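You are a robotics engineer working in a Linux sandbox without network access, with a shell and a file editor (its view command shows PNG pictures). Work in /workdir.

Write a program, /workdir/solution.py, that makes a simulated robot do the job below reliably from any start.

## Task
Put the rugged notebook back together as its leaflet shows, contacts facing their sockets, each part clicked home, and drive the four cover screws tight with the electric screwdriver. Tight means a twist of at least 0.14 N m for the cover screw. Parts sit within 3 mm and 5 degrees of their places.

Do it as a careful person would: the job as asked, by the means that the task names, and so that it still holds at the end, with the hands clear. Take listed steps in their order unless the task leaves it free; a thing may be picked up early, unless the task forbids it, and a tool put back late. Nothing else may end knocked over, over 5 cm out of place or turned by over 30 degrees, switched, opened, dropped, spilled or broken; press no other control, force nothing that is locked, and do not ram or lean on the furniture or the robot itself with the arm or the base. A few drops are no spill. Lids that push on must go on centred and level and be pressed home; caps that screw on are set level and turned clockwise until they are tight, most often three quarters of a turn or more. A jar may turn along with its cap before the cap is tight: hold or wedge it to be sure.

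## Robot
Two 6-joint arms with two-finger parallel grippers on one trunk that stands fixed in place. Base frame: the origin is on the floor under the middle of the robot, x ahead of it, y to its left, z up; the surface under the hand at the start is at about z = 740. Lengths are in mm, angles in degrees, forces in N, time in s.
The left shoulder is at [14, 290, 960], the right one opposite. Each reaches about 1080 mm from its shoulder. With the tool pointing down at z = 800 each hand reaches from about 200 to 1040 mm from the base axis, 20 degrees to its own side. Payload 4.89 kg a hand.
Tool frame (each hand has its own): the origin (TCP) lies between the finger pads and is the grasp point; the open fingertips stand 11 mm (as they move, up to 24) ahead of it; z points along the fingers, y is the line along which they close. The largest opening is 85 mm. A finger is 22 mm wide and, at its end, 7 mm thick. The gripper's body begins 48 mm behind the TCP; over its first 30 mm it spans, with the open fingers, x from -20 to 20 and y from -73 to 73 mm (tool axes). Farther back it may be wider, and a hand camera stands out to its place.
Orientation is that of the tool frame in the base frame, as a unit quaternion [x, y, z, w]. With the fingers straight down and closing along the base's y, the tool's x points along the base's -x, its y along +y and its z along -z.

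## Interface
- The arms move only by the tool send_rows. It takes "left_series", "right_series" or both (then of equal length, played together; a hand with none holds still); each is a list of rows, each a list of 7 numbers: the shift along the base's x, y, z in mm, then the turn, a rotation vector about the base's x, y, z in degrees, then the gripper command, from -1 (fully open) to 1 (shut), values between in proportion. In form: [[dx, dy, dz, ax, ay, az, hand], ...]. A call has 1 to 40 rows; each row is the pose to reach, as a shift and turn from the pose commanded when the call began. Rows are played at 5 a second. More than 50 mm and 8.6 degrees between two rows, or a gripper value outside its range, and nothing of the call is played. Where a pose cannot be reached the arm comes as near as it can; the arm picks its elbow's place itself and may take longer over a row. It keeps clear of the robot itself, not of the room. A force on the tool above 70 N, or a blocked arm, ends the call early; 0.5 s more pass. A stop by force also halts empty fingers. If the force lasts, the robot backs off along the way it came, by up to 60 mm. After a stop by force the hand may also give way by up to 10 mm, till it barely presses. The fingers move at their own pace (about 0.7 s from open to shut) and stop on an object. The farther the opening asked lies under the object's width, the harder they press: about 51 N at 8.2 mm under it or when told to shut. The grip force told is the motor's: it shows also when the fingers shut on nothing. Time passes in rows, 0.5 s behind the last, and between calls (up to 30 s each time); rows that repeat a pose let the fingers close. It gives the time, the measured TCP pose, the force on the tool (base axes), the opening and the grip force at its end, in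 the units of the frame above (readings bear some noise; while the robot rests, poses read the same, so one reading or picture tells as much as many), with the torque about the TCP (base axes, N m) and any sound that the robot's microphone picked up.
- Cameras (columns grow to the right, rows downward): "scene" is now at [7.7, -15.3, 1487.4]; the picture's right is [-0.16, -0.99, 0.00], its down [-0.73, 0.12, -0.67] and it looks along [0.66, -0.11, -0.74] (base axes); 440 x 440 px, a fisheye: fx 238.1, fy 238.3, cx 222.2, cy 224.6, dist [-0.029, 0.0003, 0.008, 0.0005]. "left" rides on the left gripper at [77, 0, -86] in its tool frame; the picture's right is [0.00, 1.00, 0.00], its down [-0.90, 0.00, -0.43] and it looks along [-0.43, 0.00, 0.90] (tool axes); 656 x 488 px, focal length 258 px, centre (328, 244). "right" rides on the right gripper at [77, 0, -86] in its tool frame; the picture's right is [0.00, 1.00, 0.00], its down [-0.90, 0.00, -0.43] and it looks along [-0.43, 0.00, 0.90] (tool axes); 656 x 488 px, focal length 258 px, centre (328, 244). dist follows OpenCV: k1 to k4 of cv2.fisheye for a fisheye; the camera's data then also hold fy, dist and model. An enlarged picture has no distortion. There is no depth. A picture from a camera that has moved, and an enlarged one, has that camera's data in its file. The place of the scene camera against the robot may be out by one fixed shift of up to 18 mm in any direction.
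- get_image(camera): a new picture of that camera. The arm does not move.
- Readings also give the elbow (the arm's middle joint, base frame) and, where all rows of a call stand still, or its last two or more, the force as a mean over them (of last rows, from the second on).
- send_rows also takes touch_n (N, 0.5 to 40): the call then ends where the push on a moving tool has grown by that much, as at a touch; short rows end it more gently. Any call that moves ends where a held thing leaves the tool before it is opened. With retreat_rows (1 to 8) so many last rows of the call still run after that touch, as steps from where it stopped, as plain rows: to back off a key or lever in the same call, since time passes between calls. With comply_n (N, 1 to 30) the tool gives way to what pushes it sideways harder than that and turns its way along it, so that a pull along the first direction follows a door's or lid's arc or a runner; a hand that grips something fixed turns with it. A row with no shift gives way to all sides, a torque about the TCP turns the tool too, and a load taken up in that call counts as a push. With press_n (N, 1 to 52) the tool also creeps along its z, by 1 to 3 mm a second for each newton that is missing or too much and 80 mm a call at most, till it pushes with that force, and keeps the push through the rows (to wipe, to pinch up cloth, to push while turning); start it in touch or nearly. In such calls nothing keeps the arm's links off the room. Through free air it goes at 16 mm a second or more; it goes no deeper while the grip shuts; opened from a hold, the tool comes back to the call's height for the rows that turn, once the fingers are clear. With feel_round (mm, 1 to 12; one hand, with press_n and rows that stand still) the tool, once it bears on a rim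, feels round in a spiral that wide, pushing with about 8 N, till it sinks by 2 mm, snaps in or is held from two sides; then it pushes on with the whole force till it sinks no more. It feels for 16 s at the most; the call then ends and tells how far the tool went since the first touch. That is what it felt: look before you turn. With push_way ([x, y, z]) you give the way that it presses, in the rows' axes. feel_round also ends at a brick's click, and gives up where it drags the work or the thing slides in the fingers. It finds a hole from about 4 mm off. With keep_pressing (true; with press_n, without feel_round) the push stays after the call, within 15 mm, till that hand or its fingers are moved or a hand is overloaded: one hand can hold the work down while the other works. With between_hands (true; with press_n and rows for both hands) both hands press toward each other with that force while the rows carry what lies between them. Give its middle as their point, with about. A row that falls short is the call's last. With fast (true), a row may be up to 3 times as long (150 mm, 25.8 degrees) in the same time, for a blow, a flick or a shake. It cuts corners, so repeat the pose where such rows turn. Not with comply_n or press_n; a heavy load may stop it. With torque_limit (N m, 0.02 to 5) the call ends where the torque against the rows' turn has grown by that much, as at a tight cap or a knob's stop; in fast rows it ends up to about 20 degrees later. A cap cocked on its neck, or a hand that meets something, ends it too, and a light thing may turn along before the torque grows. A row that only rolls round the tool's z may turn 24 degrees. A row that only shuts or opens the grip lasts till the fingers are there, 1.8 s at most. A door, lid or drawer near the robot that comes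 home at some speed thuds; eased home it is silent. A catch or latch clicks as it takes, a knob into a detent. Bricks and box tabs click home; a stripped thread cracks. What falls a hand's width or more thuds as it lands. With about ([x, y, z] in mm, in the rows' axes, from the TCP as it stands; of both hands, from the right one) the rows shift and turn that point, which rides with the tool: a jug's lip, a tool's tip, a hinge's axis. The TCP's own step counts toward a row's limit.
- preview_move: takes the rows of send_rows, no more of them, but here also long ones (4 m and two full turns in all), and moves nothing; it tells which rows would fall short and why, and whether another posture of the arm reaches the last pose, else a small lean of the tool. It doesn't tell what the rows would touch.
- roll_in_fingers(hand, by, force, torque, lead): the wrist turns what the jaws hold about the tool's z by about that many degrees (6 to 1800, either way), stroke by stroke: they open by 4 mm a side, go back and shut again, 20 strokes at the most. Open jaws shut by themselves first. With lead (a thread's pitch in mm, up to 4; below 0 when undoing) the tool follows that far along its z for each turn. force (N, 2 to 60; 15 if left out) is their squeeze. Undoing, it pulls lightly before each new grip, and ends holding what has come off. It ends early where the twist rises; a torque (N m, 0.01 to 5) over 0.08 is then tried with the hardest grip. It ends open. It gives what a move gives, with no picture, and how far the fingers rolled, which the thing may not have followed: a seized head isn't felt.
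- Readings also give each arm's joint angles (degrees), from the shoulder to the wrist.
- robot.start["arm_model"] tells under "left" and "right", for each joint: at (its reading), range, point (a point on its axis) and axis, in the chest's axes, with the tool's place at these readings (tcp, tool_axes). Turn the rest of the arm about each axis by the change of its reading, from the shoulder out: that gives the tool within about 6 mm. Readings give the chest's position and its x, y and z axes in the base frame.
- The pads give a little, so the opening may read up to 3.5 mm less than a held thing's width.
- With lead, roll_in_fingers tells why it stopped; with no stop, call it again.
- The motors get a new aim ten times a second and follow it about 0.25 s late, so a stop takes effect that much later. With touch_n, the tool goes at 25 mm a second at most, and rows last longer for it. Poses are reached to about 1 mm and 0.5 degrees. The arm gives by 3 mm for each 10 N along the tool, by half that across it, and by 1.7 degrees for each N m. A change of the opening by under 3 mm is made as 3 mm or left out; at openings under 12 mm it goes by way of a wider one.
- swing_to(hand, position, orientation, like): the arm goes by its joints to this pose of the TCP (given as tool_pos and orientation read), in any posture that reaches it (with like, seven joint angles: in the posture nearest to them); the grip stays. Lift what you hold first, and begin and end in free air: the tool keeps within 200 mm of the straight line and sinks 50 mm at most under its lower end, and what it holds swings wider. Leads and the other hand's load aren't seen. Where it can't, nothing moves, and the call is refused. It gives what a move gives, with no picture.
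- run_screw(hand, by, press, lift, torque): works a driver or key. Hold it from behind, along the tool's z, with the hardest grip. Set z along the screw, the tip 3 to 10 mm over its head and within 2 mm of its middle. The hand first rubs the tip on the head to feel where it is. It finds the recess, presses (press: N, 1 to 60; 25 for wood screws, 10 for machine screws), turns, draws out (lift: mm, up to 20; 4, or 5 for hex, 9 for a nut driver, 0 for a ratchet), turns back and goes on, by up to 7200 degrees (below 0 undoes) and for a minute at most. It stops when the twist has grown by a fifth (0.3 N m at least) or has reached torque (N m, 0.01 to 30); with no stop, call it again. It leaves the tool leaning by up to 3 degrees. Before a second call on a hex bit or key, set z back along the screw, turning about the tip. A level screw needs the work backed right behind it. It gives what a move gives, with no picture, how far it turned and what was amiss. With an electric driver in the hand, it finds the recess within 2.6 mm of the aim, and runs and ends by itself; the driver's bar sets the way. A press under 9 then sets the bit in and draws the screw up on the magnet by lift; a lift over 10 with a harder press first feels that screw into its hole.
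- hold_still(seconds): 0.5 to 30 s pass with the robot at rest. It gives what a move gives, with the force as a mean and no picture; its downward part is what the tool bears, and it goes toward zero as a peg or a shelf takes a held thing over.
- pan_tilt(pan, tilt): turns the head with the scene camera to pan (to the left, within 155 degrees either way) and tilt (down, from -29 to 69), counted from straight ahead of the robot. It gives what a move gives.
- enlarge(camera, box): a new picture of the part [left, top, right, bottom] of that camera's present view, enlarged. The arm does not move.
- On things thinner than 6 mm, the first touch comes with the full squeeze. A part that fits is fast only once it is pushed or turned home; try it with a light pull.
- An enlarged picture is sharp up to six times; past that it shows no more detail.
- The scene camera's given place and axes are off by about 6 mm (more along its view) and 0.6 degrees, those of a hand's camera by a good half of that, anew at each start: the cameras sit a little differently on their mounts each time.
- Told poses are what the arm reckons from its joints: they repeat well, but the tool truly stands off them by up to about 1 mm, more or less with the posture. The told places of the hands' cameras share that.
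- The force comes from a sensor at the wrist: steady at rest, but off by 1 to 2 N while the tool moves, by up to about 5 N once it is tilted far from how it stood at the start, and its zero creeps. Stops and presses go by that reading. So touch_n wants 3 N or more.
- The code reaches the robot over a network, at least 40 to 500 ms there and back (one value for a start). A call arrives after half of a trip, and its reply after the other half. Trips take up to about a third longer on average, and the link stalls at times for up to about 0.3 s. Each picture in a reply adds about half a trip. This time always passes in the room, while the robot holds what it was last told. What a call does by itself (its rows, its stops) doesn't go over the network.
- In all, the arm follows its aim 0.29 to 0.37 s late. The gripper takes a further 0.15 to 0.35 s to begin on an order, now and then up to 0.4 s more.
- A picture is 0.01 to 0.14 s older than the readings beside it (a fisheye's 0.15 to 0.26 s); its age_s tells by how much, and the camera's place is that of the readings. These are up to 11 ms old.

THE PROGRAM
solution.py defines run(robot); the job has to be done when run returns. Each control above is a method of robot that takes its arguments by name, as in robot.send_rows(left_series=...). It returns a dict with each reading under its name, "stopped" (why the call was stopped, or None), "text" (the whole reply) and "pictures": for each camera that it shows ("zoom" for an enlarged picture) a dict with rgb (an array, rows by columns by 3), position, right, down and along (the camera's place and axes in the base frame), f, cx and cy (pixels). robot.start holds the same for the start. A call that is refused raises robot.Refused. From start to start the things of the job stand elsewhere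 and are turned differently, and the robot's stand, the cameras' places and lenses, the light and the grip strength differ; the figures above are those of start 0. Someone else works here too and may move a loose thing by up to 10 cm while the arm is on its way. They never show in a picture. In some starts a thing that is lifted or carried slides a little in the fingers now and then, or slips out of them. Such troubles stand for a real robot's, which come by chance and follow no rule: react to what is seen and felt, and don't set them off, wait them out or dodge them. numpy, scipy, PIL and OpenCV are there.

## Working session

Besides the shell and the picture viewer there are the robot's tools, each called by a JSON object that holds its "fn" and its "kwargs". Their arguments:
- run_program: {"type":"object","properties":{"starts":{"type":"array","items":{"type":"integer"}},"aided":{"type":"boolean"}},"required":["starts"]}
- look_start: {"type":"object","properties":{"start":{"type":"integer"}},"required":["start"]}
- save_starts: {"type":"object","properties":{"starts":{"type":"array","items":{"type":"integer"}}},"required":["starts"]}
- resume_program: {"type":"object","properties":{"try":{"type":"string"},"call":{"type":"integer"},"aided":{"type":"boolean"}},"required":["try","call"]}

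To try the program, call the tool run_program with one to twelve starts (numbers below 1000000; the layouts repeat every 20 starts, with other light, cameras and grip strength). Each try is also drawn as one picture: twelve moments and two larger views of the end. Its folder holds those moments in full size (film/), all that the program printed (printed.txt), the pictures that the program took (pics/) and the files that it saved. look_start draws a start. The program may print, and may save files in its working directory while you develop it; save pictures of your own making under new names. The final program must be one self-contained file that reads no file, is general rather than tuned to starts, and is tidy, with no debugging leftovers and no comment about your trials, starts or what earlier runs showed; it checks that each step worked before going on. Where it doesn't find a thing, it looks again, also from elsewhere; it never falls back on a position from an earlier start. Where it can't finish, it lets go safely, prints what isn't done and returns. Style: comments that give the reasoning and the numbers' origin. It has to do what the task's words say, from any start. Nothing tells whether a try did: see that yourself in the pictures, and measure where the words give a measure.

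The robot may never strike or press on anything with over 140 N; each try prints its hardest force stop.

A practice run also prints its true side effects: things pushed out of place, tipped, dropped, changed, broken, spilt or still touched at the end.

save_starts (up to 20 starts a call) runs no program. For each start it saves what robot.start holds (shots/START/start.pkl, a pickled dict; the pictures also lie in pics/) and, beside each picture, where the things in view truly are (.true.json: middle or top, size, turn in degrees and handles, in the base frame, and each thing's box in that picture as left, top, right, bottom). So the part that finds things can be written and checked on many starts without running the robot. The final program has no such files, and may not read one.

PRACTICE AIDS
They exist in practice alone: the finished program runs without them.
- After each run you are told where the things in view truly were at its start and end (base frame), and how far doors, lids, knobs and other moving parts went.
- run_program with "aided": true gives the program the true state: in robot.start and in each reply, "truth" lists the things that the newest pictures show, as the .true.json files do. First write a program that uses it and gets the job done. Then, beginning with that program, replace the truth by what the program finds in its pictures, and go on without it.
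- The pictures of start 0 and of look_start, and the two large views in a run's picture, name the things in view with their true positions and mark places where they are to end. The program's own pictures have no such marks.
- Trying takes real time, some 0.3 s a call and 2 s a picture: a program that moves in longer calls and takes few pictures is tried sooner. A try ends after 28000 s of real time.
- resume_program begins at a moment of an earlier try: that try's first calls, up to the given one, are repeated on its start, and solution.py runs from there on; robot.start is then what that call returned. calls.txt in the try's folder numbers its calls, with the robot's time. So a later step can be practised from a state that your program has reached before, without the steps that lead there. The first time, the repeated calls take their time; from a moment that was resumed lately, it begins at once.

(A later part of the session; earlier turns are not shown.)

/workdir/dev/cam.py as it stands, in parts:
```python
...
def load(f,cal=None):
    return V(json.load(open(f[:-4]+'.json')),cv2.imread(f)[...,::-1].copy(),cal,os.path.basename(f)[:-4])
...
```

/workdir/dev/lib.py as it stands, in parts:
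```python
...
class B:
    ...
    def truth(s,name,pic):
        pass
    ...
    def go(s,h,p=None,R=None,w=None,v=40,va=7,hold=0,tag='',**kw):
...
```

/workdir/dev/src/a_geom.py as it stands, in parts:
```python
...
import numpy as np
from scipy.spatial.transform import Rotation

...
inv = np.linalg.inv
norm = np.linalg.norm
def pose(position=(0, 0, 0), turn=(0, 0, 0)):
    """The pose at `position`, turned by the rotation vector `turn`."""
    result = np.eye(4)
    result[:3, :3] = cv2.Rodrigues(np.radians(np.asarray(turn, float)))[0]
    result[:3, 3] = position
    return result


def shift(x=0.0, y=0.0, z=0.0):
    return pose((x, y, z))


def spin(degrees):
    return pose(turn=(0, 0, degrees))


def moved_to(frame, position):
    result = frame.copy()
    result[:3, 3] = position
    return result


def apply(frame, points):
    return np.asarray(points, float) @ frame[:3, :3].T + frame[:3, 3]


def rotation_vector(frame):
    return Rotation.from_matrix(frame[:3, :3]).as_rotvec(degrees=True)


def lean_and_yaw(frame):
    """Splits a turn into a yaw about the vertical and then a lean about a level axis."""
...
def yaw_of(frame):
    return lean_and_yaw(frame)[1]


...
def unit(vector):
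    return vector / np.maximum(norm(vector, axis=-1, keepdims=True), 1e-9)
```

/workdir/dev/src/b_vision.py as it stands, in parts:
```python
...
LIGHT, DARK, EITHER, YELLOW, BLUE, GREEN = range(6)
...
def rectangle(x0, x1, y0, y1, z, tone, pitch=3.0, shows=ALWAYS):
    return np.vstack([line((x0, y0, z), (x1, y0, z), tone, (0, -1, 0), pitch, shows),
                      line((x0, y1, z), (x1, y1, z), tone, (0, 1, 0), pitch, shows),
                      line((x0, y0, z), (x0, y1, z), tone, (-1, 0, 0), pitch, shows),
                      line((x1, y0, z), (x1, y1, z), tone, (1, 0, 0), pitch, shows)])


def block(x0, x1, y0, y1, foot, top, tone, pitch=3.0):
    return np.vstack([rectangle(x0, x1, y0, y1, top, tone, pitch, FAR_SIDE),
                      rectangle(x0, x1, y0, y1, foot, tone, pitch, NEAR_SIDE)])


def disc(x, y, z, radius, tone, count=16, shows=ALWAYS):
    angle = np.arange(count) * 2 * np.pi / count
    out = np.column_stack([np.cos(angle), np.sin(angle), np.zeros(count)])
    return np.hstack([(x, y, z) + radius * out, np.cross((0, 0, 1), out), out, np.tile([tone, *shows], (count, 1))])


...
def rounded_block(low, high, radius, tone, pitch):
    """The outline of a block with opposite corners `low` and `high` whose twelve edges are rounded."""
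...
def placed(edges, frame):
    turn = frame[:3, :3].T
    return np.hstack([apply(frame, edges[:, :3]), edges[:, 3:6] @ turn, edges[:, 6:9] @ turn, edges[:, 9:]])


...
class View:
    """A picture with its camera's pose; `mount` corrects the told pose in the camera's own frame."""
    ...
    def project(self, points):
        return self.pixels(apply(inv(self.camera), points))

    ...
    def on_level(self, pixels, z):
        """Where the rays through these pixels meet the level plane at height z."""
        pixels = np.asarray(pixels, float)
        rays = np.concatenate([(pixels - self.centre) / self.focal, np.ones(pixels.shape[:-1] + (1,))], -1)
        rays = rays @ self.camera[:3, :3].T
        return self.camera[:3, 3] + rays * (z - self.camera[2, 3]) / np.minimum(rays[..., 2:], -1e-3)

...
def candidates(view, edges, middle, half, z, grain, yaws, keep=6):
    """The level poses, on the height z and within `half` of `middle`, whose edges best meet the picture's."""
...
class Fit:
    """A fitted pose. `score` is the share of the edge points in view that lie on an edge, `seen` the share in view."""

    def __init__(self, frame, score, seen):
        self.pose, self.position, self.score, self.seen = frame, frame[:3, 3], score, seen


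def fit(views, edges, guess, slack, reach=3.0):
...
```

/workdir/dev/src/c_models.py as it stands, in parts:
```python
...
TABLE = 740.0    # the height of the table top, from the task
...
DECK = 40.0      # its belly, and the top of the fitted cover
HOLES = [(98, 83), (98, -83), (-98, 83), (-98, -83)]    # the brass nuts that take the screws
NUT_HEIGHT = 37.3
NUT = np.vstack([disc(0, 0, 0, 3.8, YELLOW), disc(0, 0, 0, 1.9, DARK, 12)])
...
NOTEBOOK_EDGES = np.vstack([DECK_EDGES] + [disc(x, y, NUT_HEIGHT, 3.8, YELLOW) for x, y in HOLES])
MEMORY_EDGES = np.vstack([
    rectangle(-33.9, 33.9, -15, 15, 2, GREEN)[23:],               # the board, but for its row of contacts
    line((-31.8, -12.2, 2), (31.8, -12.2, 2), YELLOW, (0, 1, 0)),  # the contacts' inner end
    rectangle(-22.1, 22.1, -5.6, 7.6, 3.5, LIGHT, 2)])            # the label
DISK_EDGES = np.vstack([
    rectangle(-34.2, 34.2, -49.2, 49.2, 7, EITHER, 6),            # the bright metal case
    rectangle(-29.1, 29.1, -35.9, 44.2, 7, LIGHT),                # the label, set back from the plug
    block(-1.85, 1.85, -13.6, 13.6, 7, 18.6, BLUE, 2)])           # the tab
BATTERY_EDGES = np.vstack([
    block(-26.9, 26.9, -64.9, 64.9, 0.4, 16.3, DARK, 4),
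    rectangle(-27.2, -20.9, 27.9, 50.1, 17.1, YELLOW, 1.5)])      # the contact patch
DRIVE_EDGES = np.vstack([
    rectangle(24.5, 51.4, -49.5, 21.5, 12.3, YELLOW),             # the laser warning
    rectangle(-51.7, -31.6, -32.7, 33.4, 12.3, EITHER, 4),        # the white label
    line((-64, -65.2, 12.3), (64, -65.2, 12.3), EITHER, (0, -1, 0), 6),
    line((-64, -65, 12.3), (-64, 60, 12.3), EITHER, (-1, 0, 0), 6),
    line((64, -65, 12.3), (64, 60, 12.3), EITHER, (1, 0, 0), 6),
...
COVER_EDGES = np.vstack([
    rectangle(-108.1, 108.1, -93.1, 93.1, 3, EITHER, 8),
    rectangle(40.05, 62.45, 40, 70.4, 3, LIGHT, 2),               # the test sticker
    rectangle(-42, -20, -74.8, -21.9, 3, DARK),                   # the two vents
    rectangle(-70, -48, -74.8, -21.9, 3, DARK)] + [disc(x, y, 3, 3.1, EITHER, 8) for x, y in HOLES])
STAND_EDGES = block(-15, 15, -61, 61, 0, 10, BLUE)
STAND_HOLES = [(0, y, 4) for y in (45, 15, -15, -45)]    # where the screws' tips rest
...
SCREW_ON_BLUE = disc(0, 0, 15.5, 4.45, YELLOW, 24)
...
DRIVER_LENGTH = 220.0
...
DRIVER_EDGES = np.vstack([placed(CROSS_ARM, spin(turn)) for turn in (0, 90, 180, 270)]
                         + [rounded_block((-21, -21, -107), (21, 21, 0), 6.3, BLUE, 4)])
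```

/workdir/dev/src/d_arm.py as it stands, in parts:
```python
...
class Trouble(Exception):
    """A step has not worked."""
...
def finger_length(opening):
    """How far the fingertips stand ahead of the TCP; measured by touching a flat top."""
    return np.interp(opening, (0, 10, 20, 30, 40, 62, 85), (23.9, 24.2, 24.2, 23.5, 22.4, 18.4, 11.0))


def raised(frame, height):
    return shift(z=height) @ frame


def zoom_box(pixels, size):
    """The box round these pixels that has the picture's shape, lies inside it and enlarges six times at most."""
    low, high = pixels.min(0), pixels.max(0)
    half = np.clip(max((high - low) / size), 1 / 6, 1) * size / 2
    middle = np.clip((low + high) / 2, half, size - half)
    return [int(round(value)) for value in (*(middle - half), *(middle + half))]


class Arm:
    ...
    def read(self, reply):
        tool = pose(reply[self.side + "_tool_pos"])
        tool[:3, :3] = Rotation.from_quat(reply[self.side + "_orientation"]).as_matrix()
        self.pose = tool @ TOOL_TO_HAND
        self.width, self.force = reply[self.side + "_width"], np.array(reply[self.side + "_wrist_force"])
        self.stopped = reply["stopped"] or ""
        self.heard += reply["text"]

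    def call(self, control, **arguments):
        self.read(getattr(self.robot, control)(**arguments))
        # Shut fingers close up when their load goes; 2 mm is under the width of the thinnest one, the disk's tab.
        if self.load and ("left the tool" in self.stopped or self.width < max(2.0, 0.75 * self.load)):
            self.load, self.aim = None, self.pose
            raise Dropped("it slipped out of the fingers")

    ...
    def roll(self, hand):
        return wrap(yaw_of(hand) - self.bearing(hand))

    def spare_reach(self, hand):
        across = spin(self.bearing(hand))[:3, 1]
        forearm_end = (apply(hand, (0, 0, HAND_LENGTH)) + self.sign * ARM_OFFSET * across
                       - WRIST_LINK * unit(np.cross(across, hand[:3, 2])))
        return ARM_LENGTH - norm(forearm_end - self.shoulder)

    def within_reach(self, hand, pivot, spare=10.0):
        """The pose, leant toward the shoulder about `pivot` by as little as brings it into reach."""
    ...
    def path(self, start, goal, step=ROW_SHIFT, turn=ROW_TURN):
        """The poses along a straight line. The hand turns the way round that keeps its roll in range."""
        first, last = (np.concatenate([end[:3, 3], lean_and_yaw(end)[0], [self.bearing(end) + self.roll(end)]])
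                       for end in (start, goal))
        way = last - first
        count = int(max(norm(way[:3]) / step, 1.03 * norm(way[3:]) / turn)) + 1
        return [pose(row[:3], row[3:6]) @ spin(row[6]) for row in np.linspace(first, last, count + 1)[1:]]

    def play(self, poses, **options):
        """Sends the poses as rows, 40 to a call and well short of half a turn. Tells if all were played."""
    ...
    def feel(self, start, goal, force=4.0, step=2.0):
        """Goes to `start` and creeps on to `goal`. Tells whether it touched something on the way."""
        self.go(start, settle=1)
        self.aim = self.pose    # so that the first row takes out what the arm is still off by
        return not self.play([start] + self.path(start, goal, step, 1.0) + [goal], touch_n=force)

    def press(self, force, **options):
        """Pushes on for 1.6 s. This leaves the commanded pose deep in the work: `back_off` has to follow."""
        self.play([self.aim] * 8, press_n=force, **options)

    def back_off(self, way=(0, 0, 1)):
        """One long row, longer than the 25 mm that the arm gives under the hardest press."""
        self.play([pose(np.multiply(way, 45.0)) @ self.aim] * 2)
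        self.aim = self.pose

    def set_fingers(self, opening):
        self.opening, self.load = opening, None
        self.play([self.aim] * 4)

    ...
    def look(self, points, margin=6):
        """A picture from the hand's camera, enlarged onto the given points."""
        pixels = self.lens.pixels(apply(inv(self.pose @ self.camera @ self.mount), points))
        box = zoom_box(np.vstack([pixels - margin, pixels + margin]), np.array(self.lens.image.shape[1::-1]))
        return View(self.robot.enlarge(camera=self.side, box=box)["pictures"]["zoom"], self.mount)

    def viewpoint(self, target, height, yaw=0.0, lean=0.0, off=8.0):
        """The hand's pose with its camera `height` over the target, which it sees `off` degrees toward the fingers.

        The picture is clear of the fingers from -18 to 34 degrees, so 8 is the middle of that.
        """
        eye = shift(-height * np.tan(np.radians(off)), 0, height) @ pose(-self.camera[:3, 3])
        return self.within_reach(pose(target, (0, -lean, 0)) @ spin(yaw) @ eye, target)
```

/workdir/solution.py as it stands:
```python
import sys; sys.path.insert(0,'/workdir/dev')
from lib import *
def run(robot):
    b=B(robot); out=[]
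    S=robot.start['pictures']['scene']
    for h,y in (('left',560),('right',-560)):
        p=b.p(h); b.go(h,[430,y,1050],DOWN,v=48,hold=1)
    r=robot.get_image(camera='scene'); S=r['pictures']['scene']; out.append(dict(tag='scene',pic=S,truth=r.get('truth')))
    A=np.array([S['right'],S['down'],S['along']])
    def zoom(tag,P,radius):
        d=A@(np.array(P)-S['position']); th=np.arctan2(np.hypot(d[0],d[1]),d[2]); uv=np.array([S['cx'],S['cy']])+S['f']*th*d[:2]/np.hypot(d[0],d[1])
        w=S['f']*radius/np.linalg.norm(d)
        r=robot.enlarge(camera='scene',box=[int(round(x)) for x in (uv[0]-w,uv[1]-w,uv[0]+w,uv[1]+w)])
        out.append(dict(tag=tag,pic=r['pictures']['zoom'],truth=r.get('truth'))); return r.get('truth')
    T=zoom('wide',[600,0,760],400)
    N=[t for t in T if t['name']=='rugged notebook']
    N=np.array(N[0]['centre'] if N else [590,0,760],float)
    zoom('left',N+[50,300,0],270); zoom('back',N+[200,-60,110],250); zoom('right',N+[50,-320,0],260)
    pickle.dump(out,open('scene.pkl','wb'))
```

```bash
cd /workdir; python3 - <<'E'
import re
p='dev/src/c_models.py'; s=open(p).read()
s=s.replace("""    block(-1.85, 1.85, -13.6, 13.6, 7, 18.6, BLUE, 2)])           # the tab""","""    rectangle(1.4, 13.5, 17.4, 38.6, 7, DARK, 2),                 # its logo and barcode, which tell its ends apart
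    rectangle(-22, -12, -27, -6.5, 7, DARK),
    block(-1.85, 1.85, -13.6, 13.6, 7, 18.6, BLUE, 2)])           # the tab""")
s=s.replace("rounded_block((-21, -21, -107), (21, 21, 0), 6.3, BLUE, 4)])","""rounded_block((-21, -21, -107.4), (21, 21, 0), 6.25, BLUE, 4)])
BLOCK_HEIGHT, BLOCK_DEPTH = 70.0, 64.0    # the wooden block that it stands in, and how deep
BLOCK_EDGES = np.vstack([block(-35, 35, -52.5, 52.5, 0, BLOCK_HEIGHT, YELLOW, 8), disc(0, 0, BLOCK_HEIGHT, 4.5, DARK)])""")
s+='''

class Thing:
    """`rest` is the height of its origin as it is laid out, `grain` the mm to a pixel that a search for it needs."""

    def __init__(self, name, edges, rest, grain, outline=None):
        self.name, self.edges, self.rest, self.grain = name, edges, rest, grain
        self.outline = edges if outline is None else outline    # the edges to search with, all near one level
        self.radius = norm(edges[:, :2], axis=1).max()
        self.pose = None    # where it was last seen


class Part(Thing):
    """`grip` is the hand's pose in the part's frame, `width` what lies between the pads and `opening`
    what the fingers may open to in the bay. `seat` is the part's place in the notebook's frame."""

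    def __init__(self, name, edges, rest, grain, grip, width, opening, seat):
        super().__init__(name, edges, rest, grain)
        self.grip, self.width, self.opening, self.seat = grip, width, opening, pose(seat)


def parts_in_order():
    """The leaflet's steps. The grips leave the fingertips just clear of whatever lies under the pads."""
    return [Part("memory module", MEMORY_EDGES, TABLE + 14, 1.5, shift(z=19.7), 30, 44, (-52, 56.7, 24)),
            Part("hard disk", DISK_EDGES, TABLE, 1.5, shift(z=33) @ spin(90), 4.2, 20, (-50, -30.3, 17)),
            Part("battery", BATTERY_EDGES, TABLE, 2, shift(z=25) @ spin(90), 54, 68, (55.8, 0, 17)),
            Part("optical drive", DRIVE_EDGES, TABLE + 19.3, 2, shift(0, 68, 37.9), 9.9, 22, (0.3, 172.5, 19.8)),
            Part("base cover", COVER_EDGES, TABLE, 2.5, shift(z=28.5), 12.9, 28, (0, 0, 37))]
'''
open(p,'w').write(s)
p='dev/src/b_vision.py'; s=open(p).read()
s=s.replace('''    """A fitted pose. `score` is the share of the edge points in view that lie on an edge, `seen` the share in view."""
''','''    """A fitted pose. `score` is the share of the edge points in view that lie on an edge, `seen` the share in view."""
''')
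s=s.replace('''        self.pose, self.position, self.score, self.seen = frame, frame[:3, 3], score, seen
''','''        self.pose, self.position, self.score, self.seen = frame, frame[:3, 3], score, seen
        self.merit = score * min(1.0, seen / 0.7)    # a scrap at the picture's border proves little
''')
open(p,'w').write(s)
E
cat > dev/src/e_bench.py <<'E'


# ----------------------------------------------------------------------------------------------
# The bench: finding things on it and getting about over it
# ----------------------------------------------------------------------------------------------

FOUND = 0.6     # a true fit has 0.8 to 1 of its edges met, a chance one about a half
SURE = 0.8
LEVEL = (4, 4, 0.5, 0.2, 0.2, 4)    # the slack of a thing that lies flat on a known height
LOOSE = (6, 6, 10, 10, 10, 6)       # and of one that may lie askew
HELD = (2, 1, 4, 1.5, 4, 1)         # in the hand's frame: a held thing slides and swings in the plane of the pads
# The TCP's height on the way. It keeps fingertips and loads over the notebook's feet, 50 above the table,
# and is no higher, so that whatever slips does not fall far.
WAY_HEIGHT = TABLE + 92
# The hand as balls (x, y, z, radius): fingers, both knuckles, body and camera.
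HAND_BALLS = np.array([(0, 0, 0, 25), (0, 45, 55, 30), (0, -45, 55, 30), (0, 0, 110, 45), (-77, 0, 86, 30)])
HANDLE_RADIUS = 27.0
# The part of the table that the arms reach, in squares that one enlarged picture resolves.
TILES, TILE_HALF = [(x, y) for x in (450, 780) for y in (165, -165, 495, -495)], 170


def best(fits):
    return max(fits, key=lambda found: found.merit)


def square(middle, half, z):
    return [(middle[0] + x, middle[1] + y, z) for x in (-half, half) for y in (-half, half)]


def search(view, thing, middle, half, z):
    """The best fit of a thing that lies flat on the height z, within `half` of `middle`."""
    step = np.degrees(1.6 * thing.grain / thing.radius)    # a turn that moves its rim by under two pixels
    guesses = candidates(view, thing.outline, middle, half, z, thing.grain, np.arange(-180, 180, step), 4)
    found = best(fit([view], thing.edges, guess, LEVEL, 2 * thing.grain) for guess in guesses)
    # The parts' outlines look the same end for end, so the other way round always gets a hearing.
    return best([found, fit([view], thing.edges, found.pose @ spin(180), LEVEL, 2 * thing.grain)])


def settle_pose(views, thing, guess):
    """The fit near `guess`; flat on its height unless it fits clearly better askew."""
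    flat = fit(views, thing.edges, guess, LEVEL)
    askew = fit(views, thing.edges, guess, LOOSE, 5)
    return askew if askew.merit > flat.merit + 0.08 else flat


class Bench:
    def __init__(self, robot):
        self.robot = robot
        self.arms = [Arm(robot, "left"), Arm(robot, "right")]
        self.notebook = Thing("notebook", NOTEBOOK_EDGES, TABLE, 3)
        self.driver = Thing("screwdriver", DRIVER_EDGES, TABLE + BLOCK_HEIGHT - BLOCK_DEPTH + DRIVER_LENGTH, 1.5,
                            DRIVER_EDGES[(DRIVER_EDGES[:, 2] > -7) & (np.abs(DRIVER_EDGES[:, 5]) < 0.5)])
        self.upright = None                # the top of the standing driver, the one tall thing among the work
        self.scene_offset = np.zeros(3)    # what the scene camera's told place is out by
        self.tiles = []

    # -- Getting about

    def clearance(self, hand):
        """The gap between the hand and the standing driver."""
        if self.upright is None:
            return np.inf
        offsets = apply(hand, HAND_BALLS[:, :3]) - self.upright
        offsets[:, 2] = np.maximum(offsets[:, 2], 0)
        return min(norm(offsets, axis=1) - HAND_BALLS[:, 3]) - HANDLE_RADIUS

    def move(self, arm, goal, height=WAY_HEIGHT):
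        """Up to the way's height, across and down; round the robot's side of the driver where that is in the way."""
        first, last = (arm.within_reach(raised(end, height - end[2, 3]), end[:3, 3], 2) if end[2, 3] < height else end
                       for end in (arm.aim, goal))
        route = [first, last]
        if min(map(self.clearance, arm.path(first, last, 15))) < min(20, *map(self.clearance, route)) - 1:
            lane = self.upright[0] - 150
            route[1:1] = [moved_to(end, (min(end[0, 3], lane), end[1, 3], end[2, 3])) for end in route]
        for point in route:
            if not np.allclose(point, arm.aim) and not np.allclose(point, goal):
                arm.go(point)
        arm.go(goal, settle=1)

    def park(self, arm):
        """Out to its own side, clear of the work, of the other arm and of the scene camera's view."""
        place = shift(430, arm.sign * 560, TABLE + 310)
        if norm(arm.aim[:3, 3] - place[:3, 3]) > 10:
            self.move(arm, place)

    def travel(self, arm, goal, height=WAY_HEIGHT):
        self.park(self.arms[arm is self.arms[0]])
        self.move(arm, goal, height)

    def arm_for(self, point):
        """The arm that is at work already, if it reaches the point with ease, else the nearer one."""
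        return min(self.arms, key=lambda arm: max(750, norm(point - arm.shoulder)) + 0.01 * norm(point - arm.aim[:3, 3]))

    def choose(self, grip, places, turns=(0, 180)):
        """The arm and the variant of the grip that leave most room at each of the thing's `places`.

        The grip may be turned about the fingers, or leant in the plane of the pads where a straight one
        is out of reach. Else the camera is best on the robot's side, away from the leaflet's stand.
        """
        def merit(arm, turn, lean):
            hands = [place @ grip @ spin(turn) @ pose(turn=(0, lean, 0)) for place in places]
            reach = min(min(arm.spare_reach(hand), ROLL_RANGE - abs(arm.roll(hand))) for hand in hands)
            room = min(map(self.clearance, hands))
            return (20 * min(reach, 3) + min(room, 20) - 2 * abs(lean) - 0.05 * abs(yaw_of(hands[0]))
                    + 0.005 * arm.sign * sum(hand[1, 3] for hand in hands))

        arm, turn, lean = max(itertools.product(self.arms, turns, range(-12, 13)), key=lambda option: merit(*option))
        return arm, grip @ spin(turn) @ pose(turn=(0, lean, 0))

    # -- Finding things

    def survey(self):
        """Enlarged pictures of the whole table from the scene camera, with the arms out of the way."""
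        for arm in self.arms:
            self.park(arm)
        scene = self.robot.get_image(camera="scene")["pictures"]["scene"]
        axes, size = np.array([scene["right"], scene["down"], scene["along"]]), np.array(scene["rgb"].shape[1::-1])
        self.tiles = []
        for tile in TILES:
            rays = (np.array(square(tile, TILE_HALF + 70, TABLE + 20)) - scene["position"]) @ axes.T
            angles = np.arctan2(norm(rays[:, :2], axis=1), rays[:, 2])    # a fisheye draws angles, near enough
            pixels = (scene["cx"], scene["cy"]) + scene["f"] * angles[:, None] * unit(rays[:, :2])
            picture = self.robot.enlarge(camera="scene", box=zoom_box(pixels, size))["pictures"]["zoom"]
            self.tiles.append(View(picture, np.eye(4)))

    def seen_in_survey(self, thing):
        """The likeliest few poses of the thing in the last survey."""
        fits = []
        for view in self.tiles:
            middle = view.on_level(np.array(view.image.shape[1::-1]) / 2, thing.rest + np.median(thing.outline[:, 2]))
            fits.append(search(view, thing, middle, TILE_HALF + 30, thing.rest))
        fits.sort(key=lambda found: -found.merit)
        return [pose(self.scene_offset) @ found.pose for found in fits[:3] if found.merit > 0.5]

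    def calibrate(self, arm):
        """Finds the notebook and how the arm's camera really sits on its mount, from the four nuts.

        Turning the hand tells an offset of the camera from one of the notebook; changes of height
        and lean tell a tilt of the camera from an offset.
        """
        nuts, sightings = [(x, y, NUT_HEIGHT) for x, y in HOLES], []
        for yaw, lean, height in ((0, 0, 270), (80, 0, 250), (0, 25, 260), (-80, 0, 250), (0, 0, 200)):
            places = apply(self.notebook.pose, nuts)
            self.travel(arm, arm.viewpoint(places.mean(0), height, yaw, lean))
            view = arm.look(places, margin=35)
            if not sightings:
                found = search(view, self.notebook, places.mean(0), 60, TABLE)
                if found.score < FOUND:
                    raise Trouble("the notebook is not where it seemed to be")
                self.notebook.pose, places = found.pose, apply(found.pose, nuts)
            for nut, place in zip(nuts, places):
                found = best(fit([view], NUT, guess, (5, 5, 3, 0.01, 0.01, 0.01), 1)
                             for guess in candidates(view, NUT, place, 15, place[2], 0.6, [0], 2))
                if found.score > 0.5 and found.seen == 1:
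                    sightings.append((view, nut, view.project(found.position)))

        def misses(values):
            notebook, mount = self.notebook.pose @ pose(values[:3], values[3:6]), pose(values[6:9], values[9:])
            # A nut is seen to 0.3 mm from 250 mm off. The notebook lies flat; a camera is out by some mm and 0.5 degrees.
            return np.concatenate([(view.pixels(apply(inv(view.told @ mount) @ notebook, nut)) - pixel)
                                   * 250 / view.focal / 0.3 for view, nut, pixel in sightings]
                                  + [values / (20, 20, 0.7, 0.1, 0.1, 5, 5, 5, 8, 0.5, 0.5, 0.5)])

        result = least_squares(misses, np.zeros(12), loss="soft_l1")
        if len(sightings) < 12 or np.median(np.abs(result.fun)) > 1:
            raise Trouble("the notebook's nuts do not show clearly")
        self.notebook.pose = self.notebook.pose @ pose(result.x[:3], result.x[3:6])
        arm.mount = pose(result.x[6:9], result.x[9:])

    def get_bearings(self):
        """Finds the notebook and the driver from afar, then calibrates the cameras on the notebook."""
        self.robot.pan_tilt(pan=0, tilt=50)
        self.survey()
        notebooks, drivers = self.seen_in_survey(self.notebook), self.seen_in_survey(self.driver)
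        if not notebooks or not drivers:
            raise Trouble("the notebook or the screwdriver is not in sight")
        self.notebook.pose, self.upright = notebooks[0], drivers[0][:3, 3]
        for arm in self.arms[::-1]:
            self.calibrate(arm)
        self.scene_offset = self.scene_offset + (self.notebook.pose - notebooks[0])[:3, 3] * (1, 1, 0)
        self.driver.pose = drivers[0]
        self.locate(self.driver)
        self.upright = self.driver.pose[:3, 3]

    def examine(self, thing, point, heights):
        """Looks for the thing from right above `point`: close by, then as far off as it may have been moved."""
        for _ in range(3):
            arm = self.arm_for(point)
            hand = arm.viewpoint(point, 170 + thing.radius, off=15)
            while self.clearance(hand) < 15:
                hand = arm.within_reach(shift(-10, 0, 10) @ hand, point)
            arm.opening = OPEN
            self.travel(arm, hand)
            tried = []
            for half, z in itertools.product((35, 140), heights):
                if z == heights[0]:
                    view = arm.look(square(point, half + thing.radius, z))
                tried.append((settle_pose([view], thing, search(view, thing, point, half, z).pose), view))
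                if tried[-1][0].merit > SURE:
                    break
            found, view = max(tried, key=lambda each: each[0].merit)
            if found.merit < 0.5:
                return None
            moved, point = norm(found.position[:2] - point[:2]), found.position
            if moved < 50:
                thing.pose = found.pose
                return view if found.merit > FOUND else None
        return None

    def places_to_look(self, thing):
        if thing.pose is not None:
            yield thing.pose[:3, 3]
        yield from (guess[:3, 3] for guess in self.seen_in_survey(thing))
        self.survey()
        yield from (guess[:3, 3] for guess in self.seen_in_survey(thing))
        yield from (np.array([x, y, thing.rest]) for x in (420, 620, 800) for y in range(500, -501, -250))

    def locate(self, thing, heights=()):
        """Sets the thing's pose and returns the picture that shows it. `heights` are others that it may lie on."""
        for point in self.places_to_look(thing):
            view = self.examine(thing, np.array([point[0], point[1], thing.rest]), [thing.rest, *heights])
            if view:
                return view
        raise Trouble(f"the {thing.name} is nowhere to be seen")

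    def check_notebook(self, arm):
        """Corrects the notebook's pose from where the hand stands, which takes out the arm's own error there."""
        view = arm.look(apply(self.notebook.pose, NOTEBOOK_EDGES[:, :3]))
        found = fit([view], NOTEBOOK_EDGES, self.notebook.pose, (0.5, 0.5, 0.1, 0.02, 0.02, 0.1), 1.5)
        return found.pose if found.score > 0.3 else self.notebook.pose

    def true_grip(self, arm, thing, grip):
        """The hand's pose in the held thing's frame as its camera shows it, since things slide in the fingers."""
        edges = placed(thing.edges, inv(grip))
        view = arm.look(apply(arm.pose, edges[:, :3]), margin=20)
        fits = []
        for slide, swing in itertools.product((0, 4, 8), (0, 5, -5)):
            fits.append(fit([view], edges, arm.pose @ pose((0, 0, -slide), (0, swing, 0)), HELD))
            if fits[-1].score > SURE:
                break
        return grip @ inv(best(fits).pose) @ arm.pose
E
cat > dev/src/f_job.py <<'E'


# ----------------------------------------------------------------------------------------------
# The job
# ----------------------------------------------------------------------------------------------

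TRIES = 6
SLOT_FACE = 235.0       # the notebook's side with the drive's slot, in its frame
SCREW_GRIP = shift(z=31.2)    # the fingertips 1 mm over the stand, with the head between the pads' ends
SCREW_WIDTH, SCREW_OPENING = 8.7, 20.0
SCREW_SET = 33.4        # the height in the notebook's frame at which a screw's tip meets its thread
HEAD_LOOSE, HEAD_TIGHT = 48.0, 44.0    # and those of its head's top before and after driving
DRIVER_GRIP = shift(z=-26)    # high enough for the camera to see the cross under the palm
DRIVER_WIDTH, DRIVER_OPENING = 42.2, 70.0


class Job(Bench):
    def __init__(self, robot):
        super().__init__(robot)
        self.parts = parts_in_order()
        self.stand = Thing("screw stand", STAND_EDGES, TABLE, 2)
        self.block = Thing("tool block", BLOCK_EDGES, TABLE, 2)
        self.tight = []

    def steps(self):
        """The job's steps in their order, each with the words for it."""
        yield "finding the notebook and the screwdriver", self.get_bearings, ()
        for part in self.parts:
            yield f"fitting the {part.name}", self.slide_in if part.edges is DRIVE_EDGES else self.lay_in, (part,)
        for number, hole in enumerate(HOLES, 1):
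            yield f"setting screw {number} in its hole", self.set_screw, (hole,)
        yield "driving the screws and putting the screwdriver back", self.drive_screws, ()

    # -- The parts

    def grasp(self, arm, hand, width, opening):
        """Comes down round a thing and grips it."""
        if arm.feel(raised(hand, 15), hand):
            # Fingertips that meet the top that the thing lies on need room to grow longer as they shut.
            if arm.pose[2, 3] - hand[2, 3] > 6:
                raise Trouble("the fingers came down on something")
            arm.go(raised(arm.pose, finger_length(width) - finger_length(opening) + 0.6))
        if not arm.grip(width):
            arm.set_fingers(opening)
            raise Trouble("the fingers did not close on it")

    def pick(self, part):
        """Finds the part and grips it; returns the arm and its hand's pose in the part's frame."""
        seat = self.notebook.pose @ part.seat
        overview = self.locate(part, (TABLE, seat[2, 3], TABLE + 28, TABLE + DECK))
        arm, grip = self.choose(part.grip, [part.pose, seat])
        arm.opening = part.opening
        self.travel(arm, arm.within_reach(raised(part.pose @ grip, 45), part.pose[:3, 3], 2))
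        # A last look, in case it was moved meanwhile; with the first one it gives the pose in depth too.
        view = arm.look(apply(part.pose, part.edges[:, :3]), margin=15)
        found = settle_pose([overview, view], part, part.pose)
        if fit([view], part.edges, found.pose, np.full(6, 0.3), 1).score < 0.4:
            raise Trouble("it no longer lies where it was seen")
        part.pose = found.pose
        self.grasp(arm, part.pose @ grip, part.width, part.opening)
        arm.heard = ""
        return arm, inv(part.pose) @ arm.pose

    def click_home(self, arm, **options):
        """Presses ever harder until the catch is heard; catches take up to 45 N."""
        for force in (25, 38, 52):
            if "snap" not in arm.heard:
                arm.press(force, **options)
        return "snap" in arm.heard

    def check_seated(self, arm, part):
        seat = self.notebook.pose @ part.seat
        self.travel(arm, arm.viewpoint(seat[:3, 3], 120 + part.radius))
        found = fit([arm.look(apply(seat, part.edges[:, :3]), margin=15)], part.edges, seat, (2, 2, 2, 2, 2, 2))
        part.pose = found.pose

    def lay_in(self, part):
        """Lowers a part into the bay and presses it home."""
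        arm, grip = self.pick(part)
        try:
            if part.edges is COVER_EDGES:    # turning on the way would swing a corner into the tool block
                self.move(arm, moved_to(self.notebook.pose @ grip, (*arm.aim[:2, 3], WAY_HEIGHT)))
            for _ in range(3):
                hand = self.notebook.pose @ part.seat @ grip
                self.travel(arm, raised(hand, max(WAY_HEIGHT - hand[2, 3], 20)))
                grip = self.true_grip(arm, part, grip)
                hand = self.check_notebook(arm) @ part.seat @ grip
                arm.feel(raised(hand, 14), raised(hand, -4))
                # A light push that gives way sideways lets the guides' bevels centre it.
                arm.press(12, comply_n=2)
                if arm.pose[2, 3] - hand[2, 3] < 3:
                    break
                arm.back_off()
            else:
                raise Trouble("it does not go down into its place")
            clicked = self.click_home(arm, comply_n=3)
        except Dropped:
            part.pose = arm.pose @ inv(grip)
            raise
        arm.set_fingers(min(part.opening, part.width + 10))
        arm.back_off()
        self.check_seated(arm, part)
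        if not clicked:
            raise Trouble("it did not click")

    def slide_in(self, part):
        """Slides the drive into its slot by the bezel, then pushes it home with the shut fingers."""
        arm, grip = self.pick(part)
        inward = -self.notebook.pose[:3, 1]
        try:
            out = (inv(self.notebook.pose @ part.seat) @ part.pose)[1, 3]
            if out > 127:    # its nose is outside the slot: square it up 10 mm before that, clear of its foam pad
                out = 138
                ready = self.notebook.pose @ part.seat @ shift(0, out, 8) @ grip
                arm.go(raised(arm.aim, max(8, ready[2, 3] - arm.aim[2, 3])), step=10)
                arm.go(ready, step=15, settle=1)
            grip = self.true_grip(arm, part, grip)
            seat = self.check_notebook(arm) @ part.seat
            # It stops 22 mm short, while there is room for the finger between bezel and notebook.
            if arm.feel(seat @ shift(y=out) @ grip, seat @ shift(y=22) @ grip, force=10, step=4):
                arm.go(pose(-12 * inward) @ arm.aim, step=5)
                arm.set_fingers(part.opening)
                part.pose = arm.pose @ inv(grip)
                raise Trouble("it caught in the slot")
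        except Dropped:
            part.pose = arm.pose @ inv(grip)
            raise
        arm.set_fingers(part.opening)
        arm.go(raised(arm.aim, 30))
        # The bezel's face is at y = 73 and the shut fingers are 12 thick there; x = -6 keeps them off the eject button.
        arm.opening = 0.0
        pushing = seat @ shift(-6, 73 + 12, 28.5)
        arm.go(pushing @ shift(0, 32, 39), settle=2)
        arm.go(pushing @ shift(y=32), step=15)
        arm.feel(arm.aim, pushing @ shift(y=-6), force=8)
        clicked = self.click_home(arm, push_way=inward.tolist())
        arm.back_off(-inward)
        self.check_seated(arm, part)
        if not clicked:
            raise Trouble("it did not click")

    # -- The screws

    def screw_on_stand(self, view, place):
        return fit([view], SCREW_ON_BLUE, place, (1, 1, 0.2, 0.01, 0.01, 0.01), 1.5)

    def set_screw(self, hole):
        """Takes a screw from the stand by its head and stands it in the hole. The bit is not magnetic."""
        view = self.locate(self.stand)
        places = [pose(apply(self.stand.pose, each)) for each in STAND_HOLES]
        found = best(self.screw_on_stand(view, place) for place in places)
        if found.score < 0.5:
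            raise Trouble("there is no screw on the stand")
        arm, grip = self.choose(SCREW_GRIP, [found.pose], (0, 90, -90))
        arm.opening = SCREW_OPENING
        self.travel(arm, arm.within_reach(raised(found.pose @ grip, 35), found.position, 2))
        found = self.screw_on_stand(arm.look(square(found.position, 12, TABLE + 16)), found.pose)
        if found.score < 0.4:
            raise Trouble("the screw no longer stands where it was seen")
        self.grasp(arm, found.pose @ grip, SCREW_WIDTH, SCREW_OPENING)
        grip = inv(pose(found.position, (0, 0, yaw_of(arm.pose)))) @ arm.pose
        grip[1, 3] = 0
        arm.go(raised(arm.aim, 16), step=6)
        hand = self.notebook.pose @ shift(*hole, SCREW_SET) @ grip
        self.travel(arm, raised(hand, WAY_HEIGHT - hand[2, 3]))
        arm.look(square(apply(arm.pose @ inv(grip), (0, 0, 8)), 12, arm.pose[2, 3] - 23))
        arm.feel(raised(hand, 12), raised(hand, -4), force=3, step=1)
        if abs(arm.pose[2, 3] - hand[2, 3]) > 1.8:
            arm.play([arm.aim] * 8, press_n=8, feel_round=4)
        arm.set_fingers(SCREW_OPENING)
        arm.back_off()
        arm.look(square(apply(self.notebook.pose, (*hole, DECK)), 12, TABLE + DECK))

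    def way_out(self, arm, grip, mouth, yaw):
        """The hand's poses from the driver standing in its block to its tip 16 mm over it.

        At the end of the arm's reach the driver tips a little about the hole's mouth, as the loose fit allows.
        """
        return [arm.within_reach(pose(mouth, (0, 0, yaw)) @ shift(z=DRIVER_LENGTH - BLOCK_DEPTH + lift) @ grip, mouth, 1)
                for lift in np.arange(0, BLOCK_DEPTH + 17, 4)]

    def take_driver(self):
        overview = self.locate(self.driver)
        self.upright = None
        arm, grip = self.choose(DRIVER_GRIP, [self.driver.pose], (0, 90, 180, 270))
        self.upright = self.driver.pose[:3, 3]
        arm.opening = DRIVER_OPENING
        self.travel(arm, arm.within_reach(raised(self.driver.pose @ grip, 60), self.upright, 2), self.upright[2] + 34)
        view = arm.look(apply(self.driver.pose, DRIVER_EDGES[:, :3]), margin=15)
        found = fit([overview, view], DRIVER_EDGES, self.driver.pose, (3, 3, 0.5, 1, 1, 3))
        if found.score < FOUND:
            raise Trouble("the screwdriver no longer stands where it was seen")
        mouth = apply(found.pose, (0, 0, BLOCK_DEPTH - DRIVER_LENGTH))
        self.block.pose = pose((*mouth[:2], TABLE), (0, 0, yaw_of(found.pose)))
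        self.grasp(arm, found.pose @ grip, DRIVER_WIDTH, DRIVER_OPENING)
        self.upright = None
        grip = self.true_grip(arm, self.driver, grip)
        if not arm.play(self.way_out(arm, grip, mouth, yaw_of(found.pose))):
            raise Trouble("the screwdriver sticks in its block")
        return arm, grip

    def over(self, place, grip, height):
        """The hand's pose that holds the driver upright, its tip `height` over `place`, its camera toward the robot."""
        return pose(place, (0, 0, -yaw_of(grip))) @ shift(z=DRIVER_LENGTH + height) @ grip

    def drive_screws(self):
        arm, grip = self.take_driver()
        for hole in HOLES:
            for _ in range(3):
                if hole in self.tight:
                    break
                head = apply(self.notebook.pose, (*hole, HEAD_LOOSE))
                self.move(arm, arm.within_reach(self.over(head, grip, 35), head, 2))
                grip = self.true_grip(arm, self.driver, grip)
                arm.go(self.over(head, grip, 6), step=15, settle=2)
                arm.look(square(head, 15, head[2]))
                arm.call("run_screw", hand=arm.side, by=7200, press=12, lift=4)
                tip = apply(arm.pose @ inv(grip), (0, 0, -DRIVER_LENGTH))
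                if "twist has grown" in arm.stopped and tip[2] < TABLE + HEAD_TIGHT:
                    self.tight.append(hole)
                arm.aim = arm.pose
                arm.back_off()
        self.put_driver_back(arm, grip)
        if len(self.tight) < len(HOLES):
            raise Trouble("a screw is not tight")

    def put_driver_back(self, arm, grip):
        mouth = apply(self.block.pose, (0, 0, BLOCK_HEIGHT))
        aside = mouth + (-60, arm.sign * 90, 0)
        self.move(arm, arm.within_reach(self.over(aside, grip, 16), aside, 2))
        found = search(arm.look(square(mouth, 110, mouth[2])), self.block, mouth, 40, TABLE)
        if found.merit > 0.5:
            mouth = apply(found.pose, (0, 0, BLOCK_HEIGHT))
        yaw = yaw_of(self.driver.pose)
        arm.go(self.way_out(arm, grip, mouth, yaw)[-1], settle=1)
        grip = self.true_grip(arm, self.driver, grip)
        way = self.way_out(arm, grip, mouth, yaw)[::-1]
        arm.go(way[0], settle=1)
        arm.play(way, touch_n=6)
        if arm.pose[2, 3] - way[-1][2, 3] > 8:
            raise Trouble("the screwdriver does not go into its block")
        arm.set_fingers(DRIVER_OPENING)
        arm.go(arm.within_reach(raised(arm.aim, 60), arm.aim[:3, 3], 2))
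        self.upright = self.driver.pose[:3, 3]

    def let_go(self):
        for arm in self.arms:
            if arm.load:
                arm.feel(arm.aim, raised(arm.aim, -100), step=4)
                arm.set_fingers(arm.load + 10)


def run(robot):
    job = Job(robot)
    steps = list(job.steps())
    while steps:
        words, step, arguments = steps[0]
        for _ in range(TRIES):
            try:
                step(*arguments)
                steps.pop(0)
                break
            except Trouble as trouble:
                print(f"{words}: {trouble}")
                job.let_go()
        else:
            break
    for arm in job.arms:
        job.park(arm)
    print("Not done: " + "; ".join(step[0] for step in steps) if steps else "The notebook is back together.")
E
sed -i 's/^from scipy.spatial.transform import Rotation/from scipy.optimize import least_squares\nfrom scipy.spatial.transform import Rotation/' dev/src/a_geom.py
cat > dev/tail.py <<'E'


# ---------------- development logging (not part of the final program) ----------------
import sys, pickle, time, traceback, os, copy
cv2.setNumThreads(1)
_L = open('log.txt', 'a', buffering=1)
def LOG(*a): print(*a, file=_L)
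def _x(T): return ' '.join(f'{v:.1f}' for v in np.r_[T[:3, 3], lean_and_yaw(T)[0][:2], yaw_of(T)])
class _Proxy:
    def __init__(s, r): s.r = r; s.start = r.start; s.Refused = r.Refused; s.n = 0; s.t = 0; s.truth = {}
    def __getattr__(s, name):
        def f(**kw):
            r = getattr(s.r, name)(**kw); s.n += 1; s.t = r.get('t', s.t)
            for t in r.get('truth') or []:
                if 'size' in t and t['name'] != 'cover screw': s.truth[t['name']] = t
            if name in ('enlarge', 'get_image'):
                T = [f"{t['name'].split()[-1]}{[int(c) for c in t['centre']]}y{t.get('yaw'):.0f}t{t.get('tilt'):.0f}" for t in r.get('truth') or [] if 'size' in t and t['name'].split()[-1] in ('module','disk','pack','drive','cover','screw','screwdriver')]
                LOG(f'#{s.n} t{s.t:.0f}', name, kw.get('camera'), kw.get('box'), *T); return r
            h = kw.get('hand') or ('left' if 'left_series' in kw else 'right')
            rows = kw.get(h + '_series'); opt = {k: v for k, v in kw.items() if not k.endswith('series') and k != 'hand'}
            T = pose(r[h + '_tool_pos']); T[:3, :3] = Rotation.from_quat(r[h + '_orientation']).as_matrix()
            extra = [l[:200] for l in r['text'].split('\n') if not l.startswith(('left_', 'right_', 'chest', 'head', 't:', 'stopped', 'truth')) and 'joints allow' not in l]
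            LOG(f'#{s.n} t{s.t:.0f}', h[0], name if not rows else f'r{len(rows)}', opt or '', '[' + _x(T @ TOOL_TO_HAND) + ']', 'F', r[h + '_wrist_force'], 'w', r[h + '_width'], (r['stopped'] or '')[:70], extra or '')
            return r
        return f
def _show(v):
    if isinstance(v, np.ndarray): return '[' + _x(v) + ']' if v.shape == (4, 4) else str(np.round(v, 1)) if v.size < 8 else ''
    if isinstance(v, Fit): return f'Fit({_x(v.pose)} s{v.score:.2f} v{v.seen:.2f})'
    if isinstance(v, Thing): return v.name + ('' if v.pose is None else '@' + _x(v.pose))
    if isinstance(v, Arm): return v.side
    if isinstance(v, (tuple, list)): return '(' + ','.join(_show(x) for x in v) + ')'
    return str(v) if isinstance(v, (int, float, str, bool, type(None))) else ''
def _wrap(owner, name):
    g = owner[name] if isinstance(owner, dict) else getattr(owner, name)
    def f(*a, **k):
        t0 = time.process_time(); r = g(*a, **k)
        LOG('   ', name, *[_show(x) for x in a if isinstance(x, (Thing, Arm))], '->', _show(r), f'{time.process_time() - t0:.1f}s'); return r
    if isinstance(owner, dict): owner[name] = f
    else: setattr(owner, name, f)
for _n in ('search', 'settle_pose'): _wrap(globals(), _n)
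for _n in DEV_WRAP: _wrap(Job, _n)
_fit = fit
def fit(*a, **k):
    r = _fit(*a, **k); c = sys._getframe(1).f_code.co_name
    if c not in ('search', 'settle_pose', '<genexpr>', '<listcomp>'): LOG('      fit', c, _show(r), 'd', _x(inv(a[2]) @ r.pose))
    return r
_steps = Job.steps
def _state(job):
    return dict(mounts=[a.mount for a in job.arms], things={k: v.pose for k, v in vars(job).items() if isinstance(v, Thing)}, parts=[p.pose for p in job.parts],
                plain={k: v for k, v in vars(job).items() if not isinstance(v, Thing) and k not in ('robot', 'arms', 'parts')}, opening=[a.opening for a in job.arms], aim=[a.aim for a in job.arms])
def _dev_steps(job):
    first = 0
    if RESUME:
        st = pickle.load(open(RESUME, 'rb')); first = st['k']; job.robot.n = st['n']
        for a, m, o, aim in zip(job.arms, st['mounts'], st['opening'], st['aim']): a.mount, a.opening, a.aim = m, o, aim
        for k, v in st['things'].items(): getattr(job, k).pose = v
        for p, v in zip(job.parts, st['parts']): p.pose = v
        vars(job).update(st['plain'])
    for k, (words, step, args) in enumerate(_steps(job)):
        if k < first or k >= STOP: continue
        def f(*a, k=k, words=words, step=step):
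            LOG('=====', k, words, 'call', job.robot.n); st = _state(job); st['plain']['tiles'] = job.tiles if k else []
            if k in (1, 2, 3, 4, 5): st['plain']['tiles'] = [copy.copy(v) for v in job.tiles]
            else: st['plain']['tiles'] = []
            for v in st['plain']['tiles']: v.image = v.image.astype(np.uint8)
            pickle.dump(dict(st, k=k, n=job.robot.n), open(f'state{job.robot.n}.pkl', 'wb'))
            try: step(*a)
            except Trouble as e: LOG('!!!!! TROUBLE', words, e); raise
            if k == 0: LOG('mounts', *[np.round(np.r_[a.mount[:3, 3], rotation_vector(a.mount)], 2) for a in job.arms], 'N', _x(job.notebook.pose))
        yield words, f, args
Job.steps = _dev_steps
_run = run
def run(robot):
    p = _Proxy(robot)
    try: _run(p)
    except Exception: LOG(traceback.format_exc()); print(traceback.format_exc()[-600:])
    LOG('END t', p.t, 'cpu', time.process_time())
E
cat > dev/build.py <<'E'
import glob,sys
src=''.join(open(f).read() for f in sorted(glob.glob('/workdir/dev/src/*.py')))
a=dict(x.split('=',1) for x in sys.argv[1:] if '=' in x)
if 'final' not in sys.argv:
    src+=f"\nRESUME={a.get('resume')!r}\nSTOP={a.get('stop',99)}\nDEV_WRAP=[n for n in ('choose','true_grip','check_notebook','seen_in_survey','calibrate','locate') if hasattr(Job,n)]\n"+open('/workdir/dev/tail.py').read()
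    if 'extra' in a: src+=open(a['extra']).read()
open('/workdir/solution.py','w').write(src); compile(src,'solution.py','exec'); print(src.count('\n'),'lines')
E
python3 dev/build.py; python3 -m pyflakes solution.py 2>&1 | head
```

```text
1162 lines
python3.13: No module named pyflakes
```

```bash
cd /workdir; python3 - <<'E'
p='dev/tail.py'; s=open(p).read()
a=s.index("; st['plain']['tiles'] = job.tiles"); b=s.index("            pickle.dump(dict(st")
s=s[:a]+"\n            st['plain']['tiles'] = [dict(vars(v), image=v.image.astype(np.uint8)) for v in job.tiles]\n"+s[b:]
s=s.replace("""        vars(job).update(st['plain'])
""","""        vars(job).update(st['plain']); tiles = []
        for d in job.tiles: v = View.__new__(View); vars(v).update(d, image=d['image'].astype(np.float32)); tiles.append(v)
        job.tiles = tiles
""")
open(p,'w').write(s)
E
python3 dev/build.py; df -h /workdir | tail -1
```

```text
1162 lines
/dev/vda        252G  2.3G   79G   3% /
```

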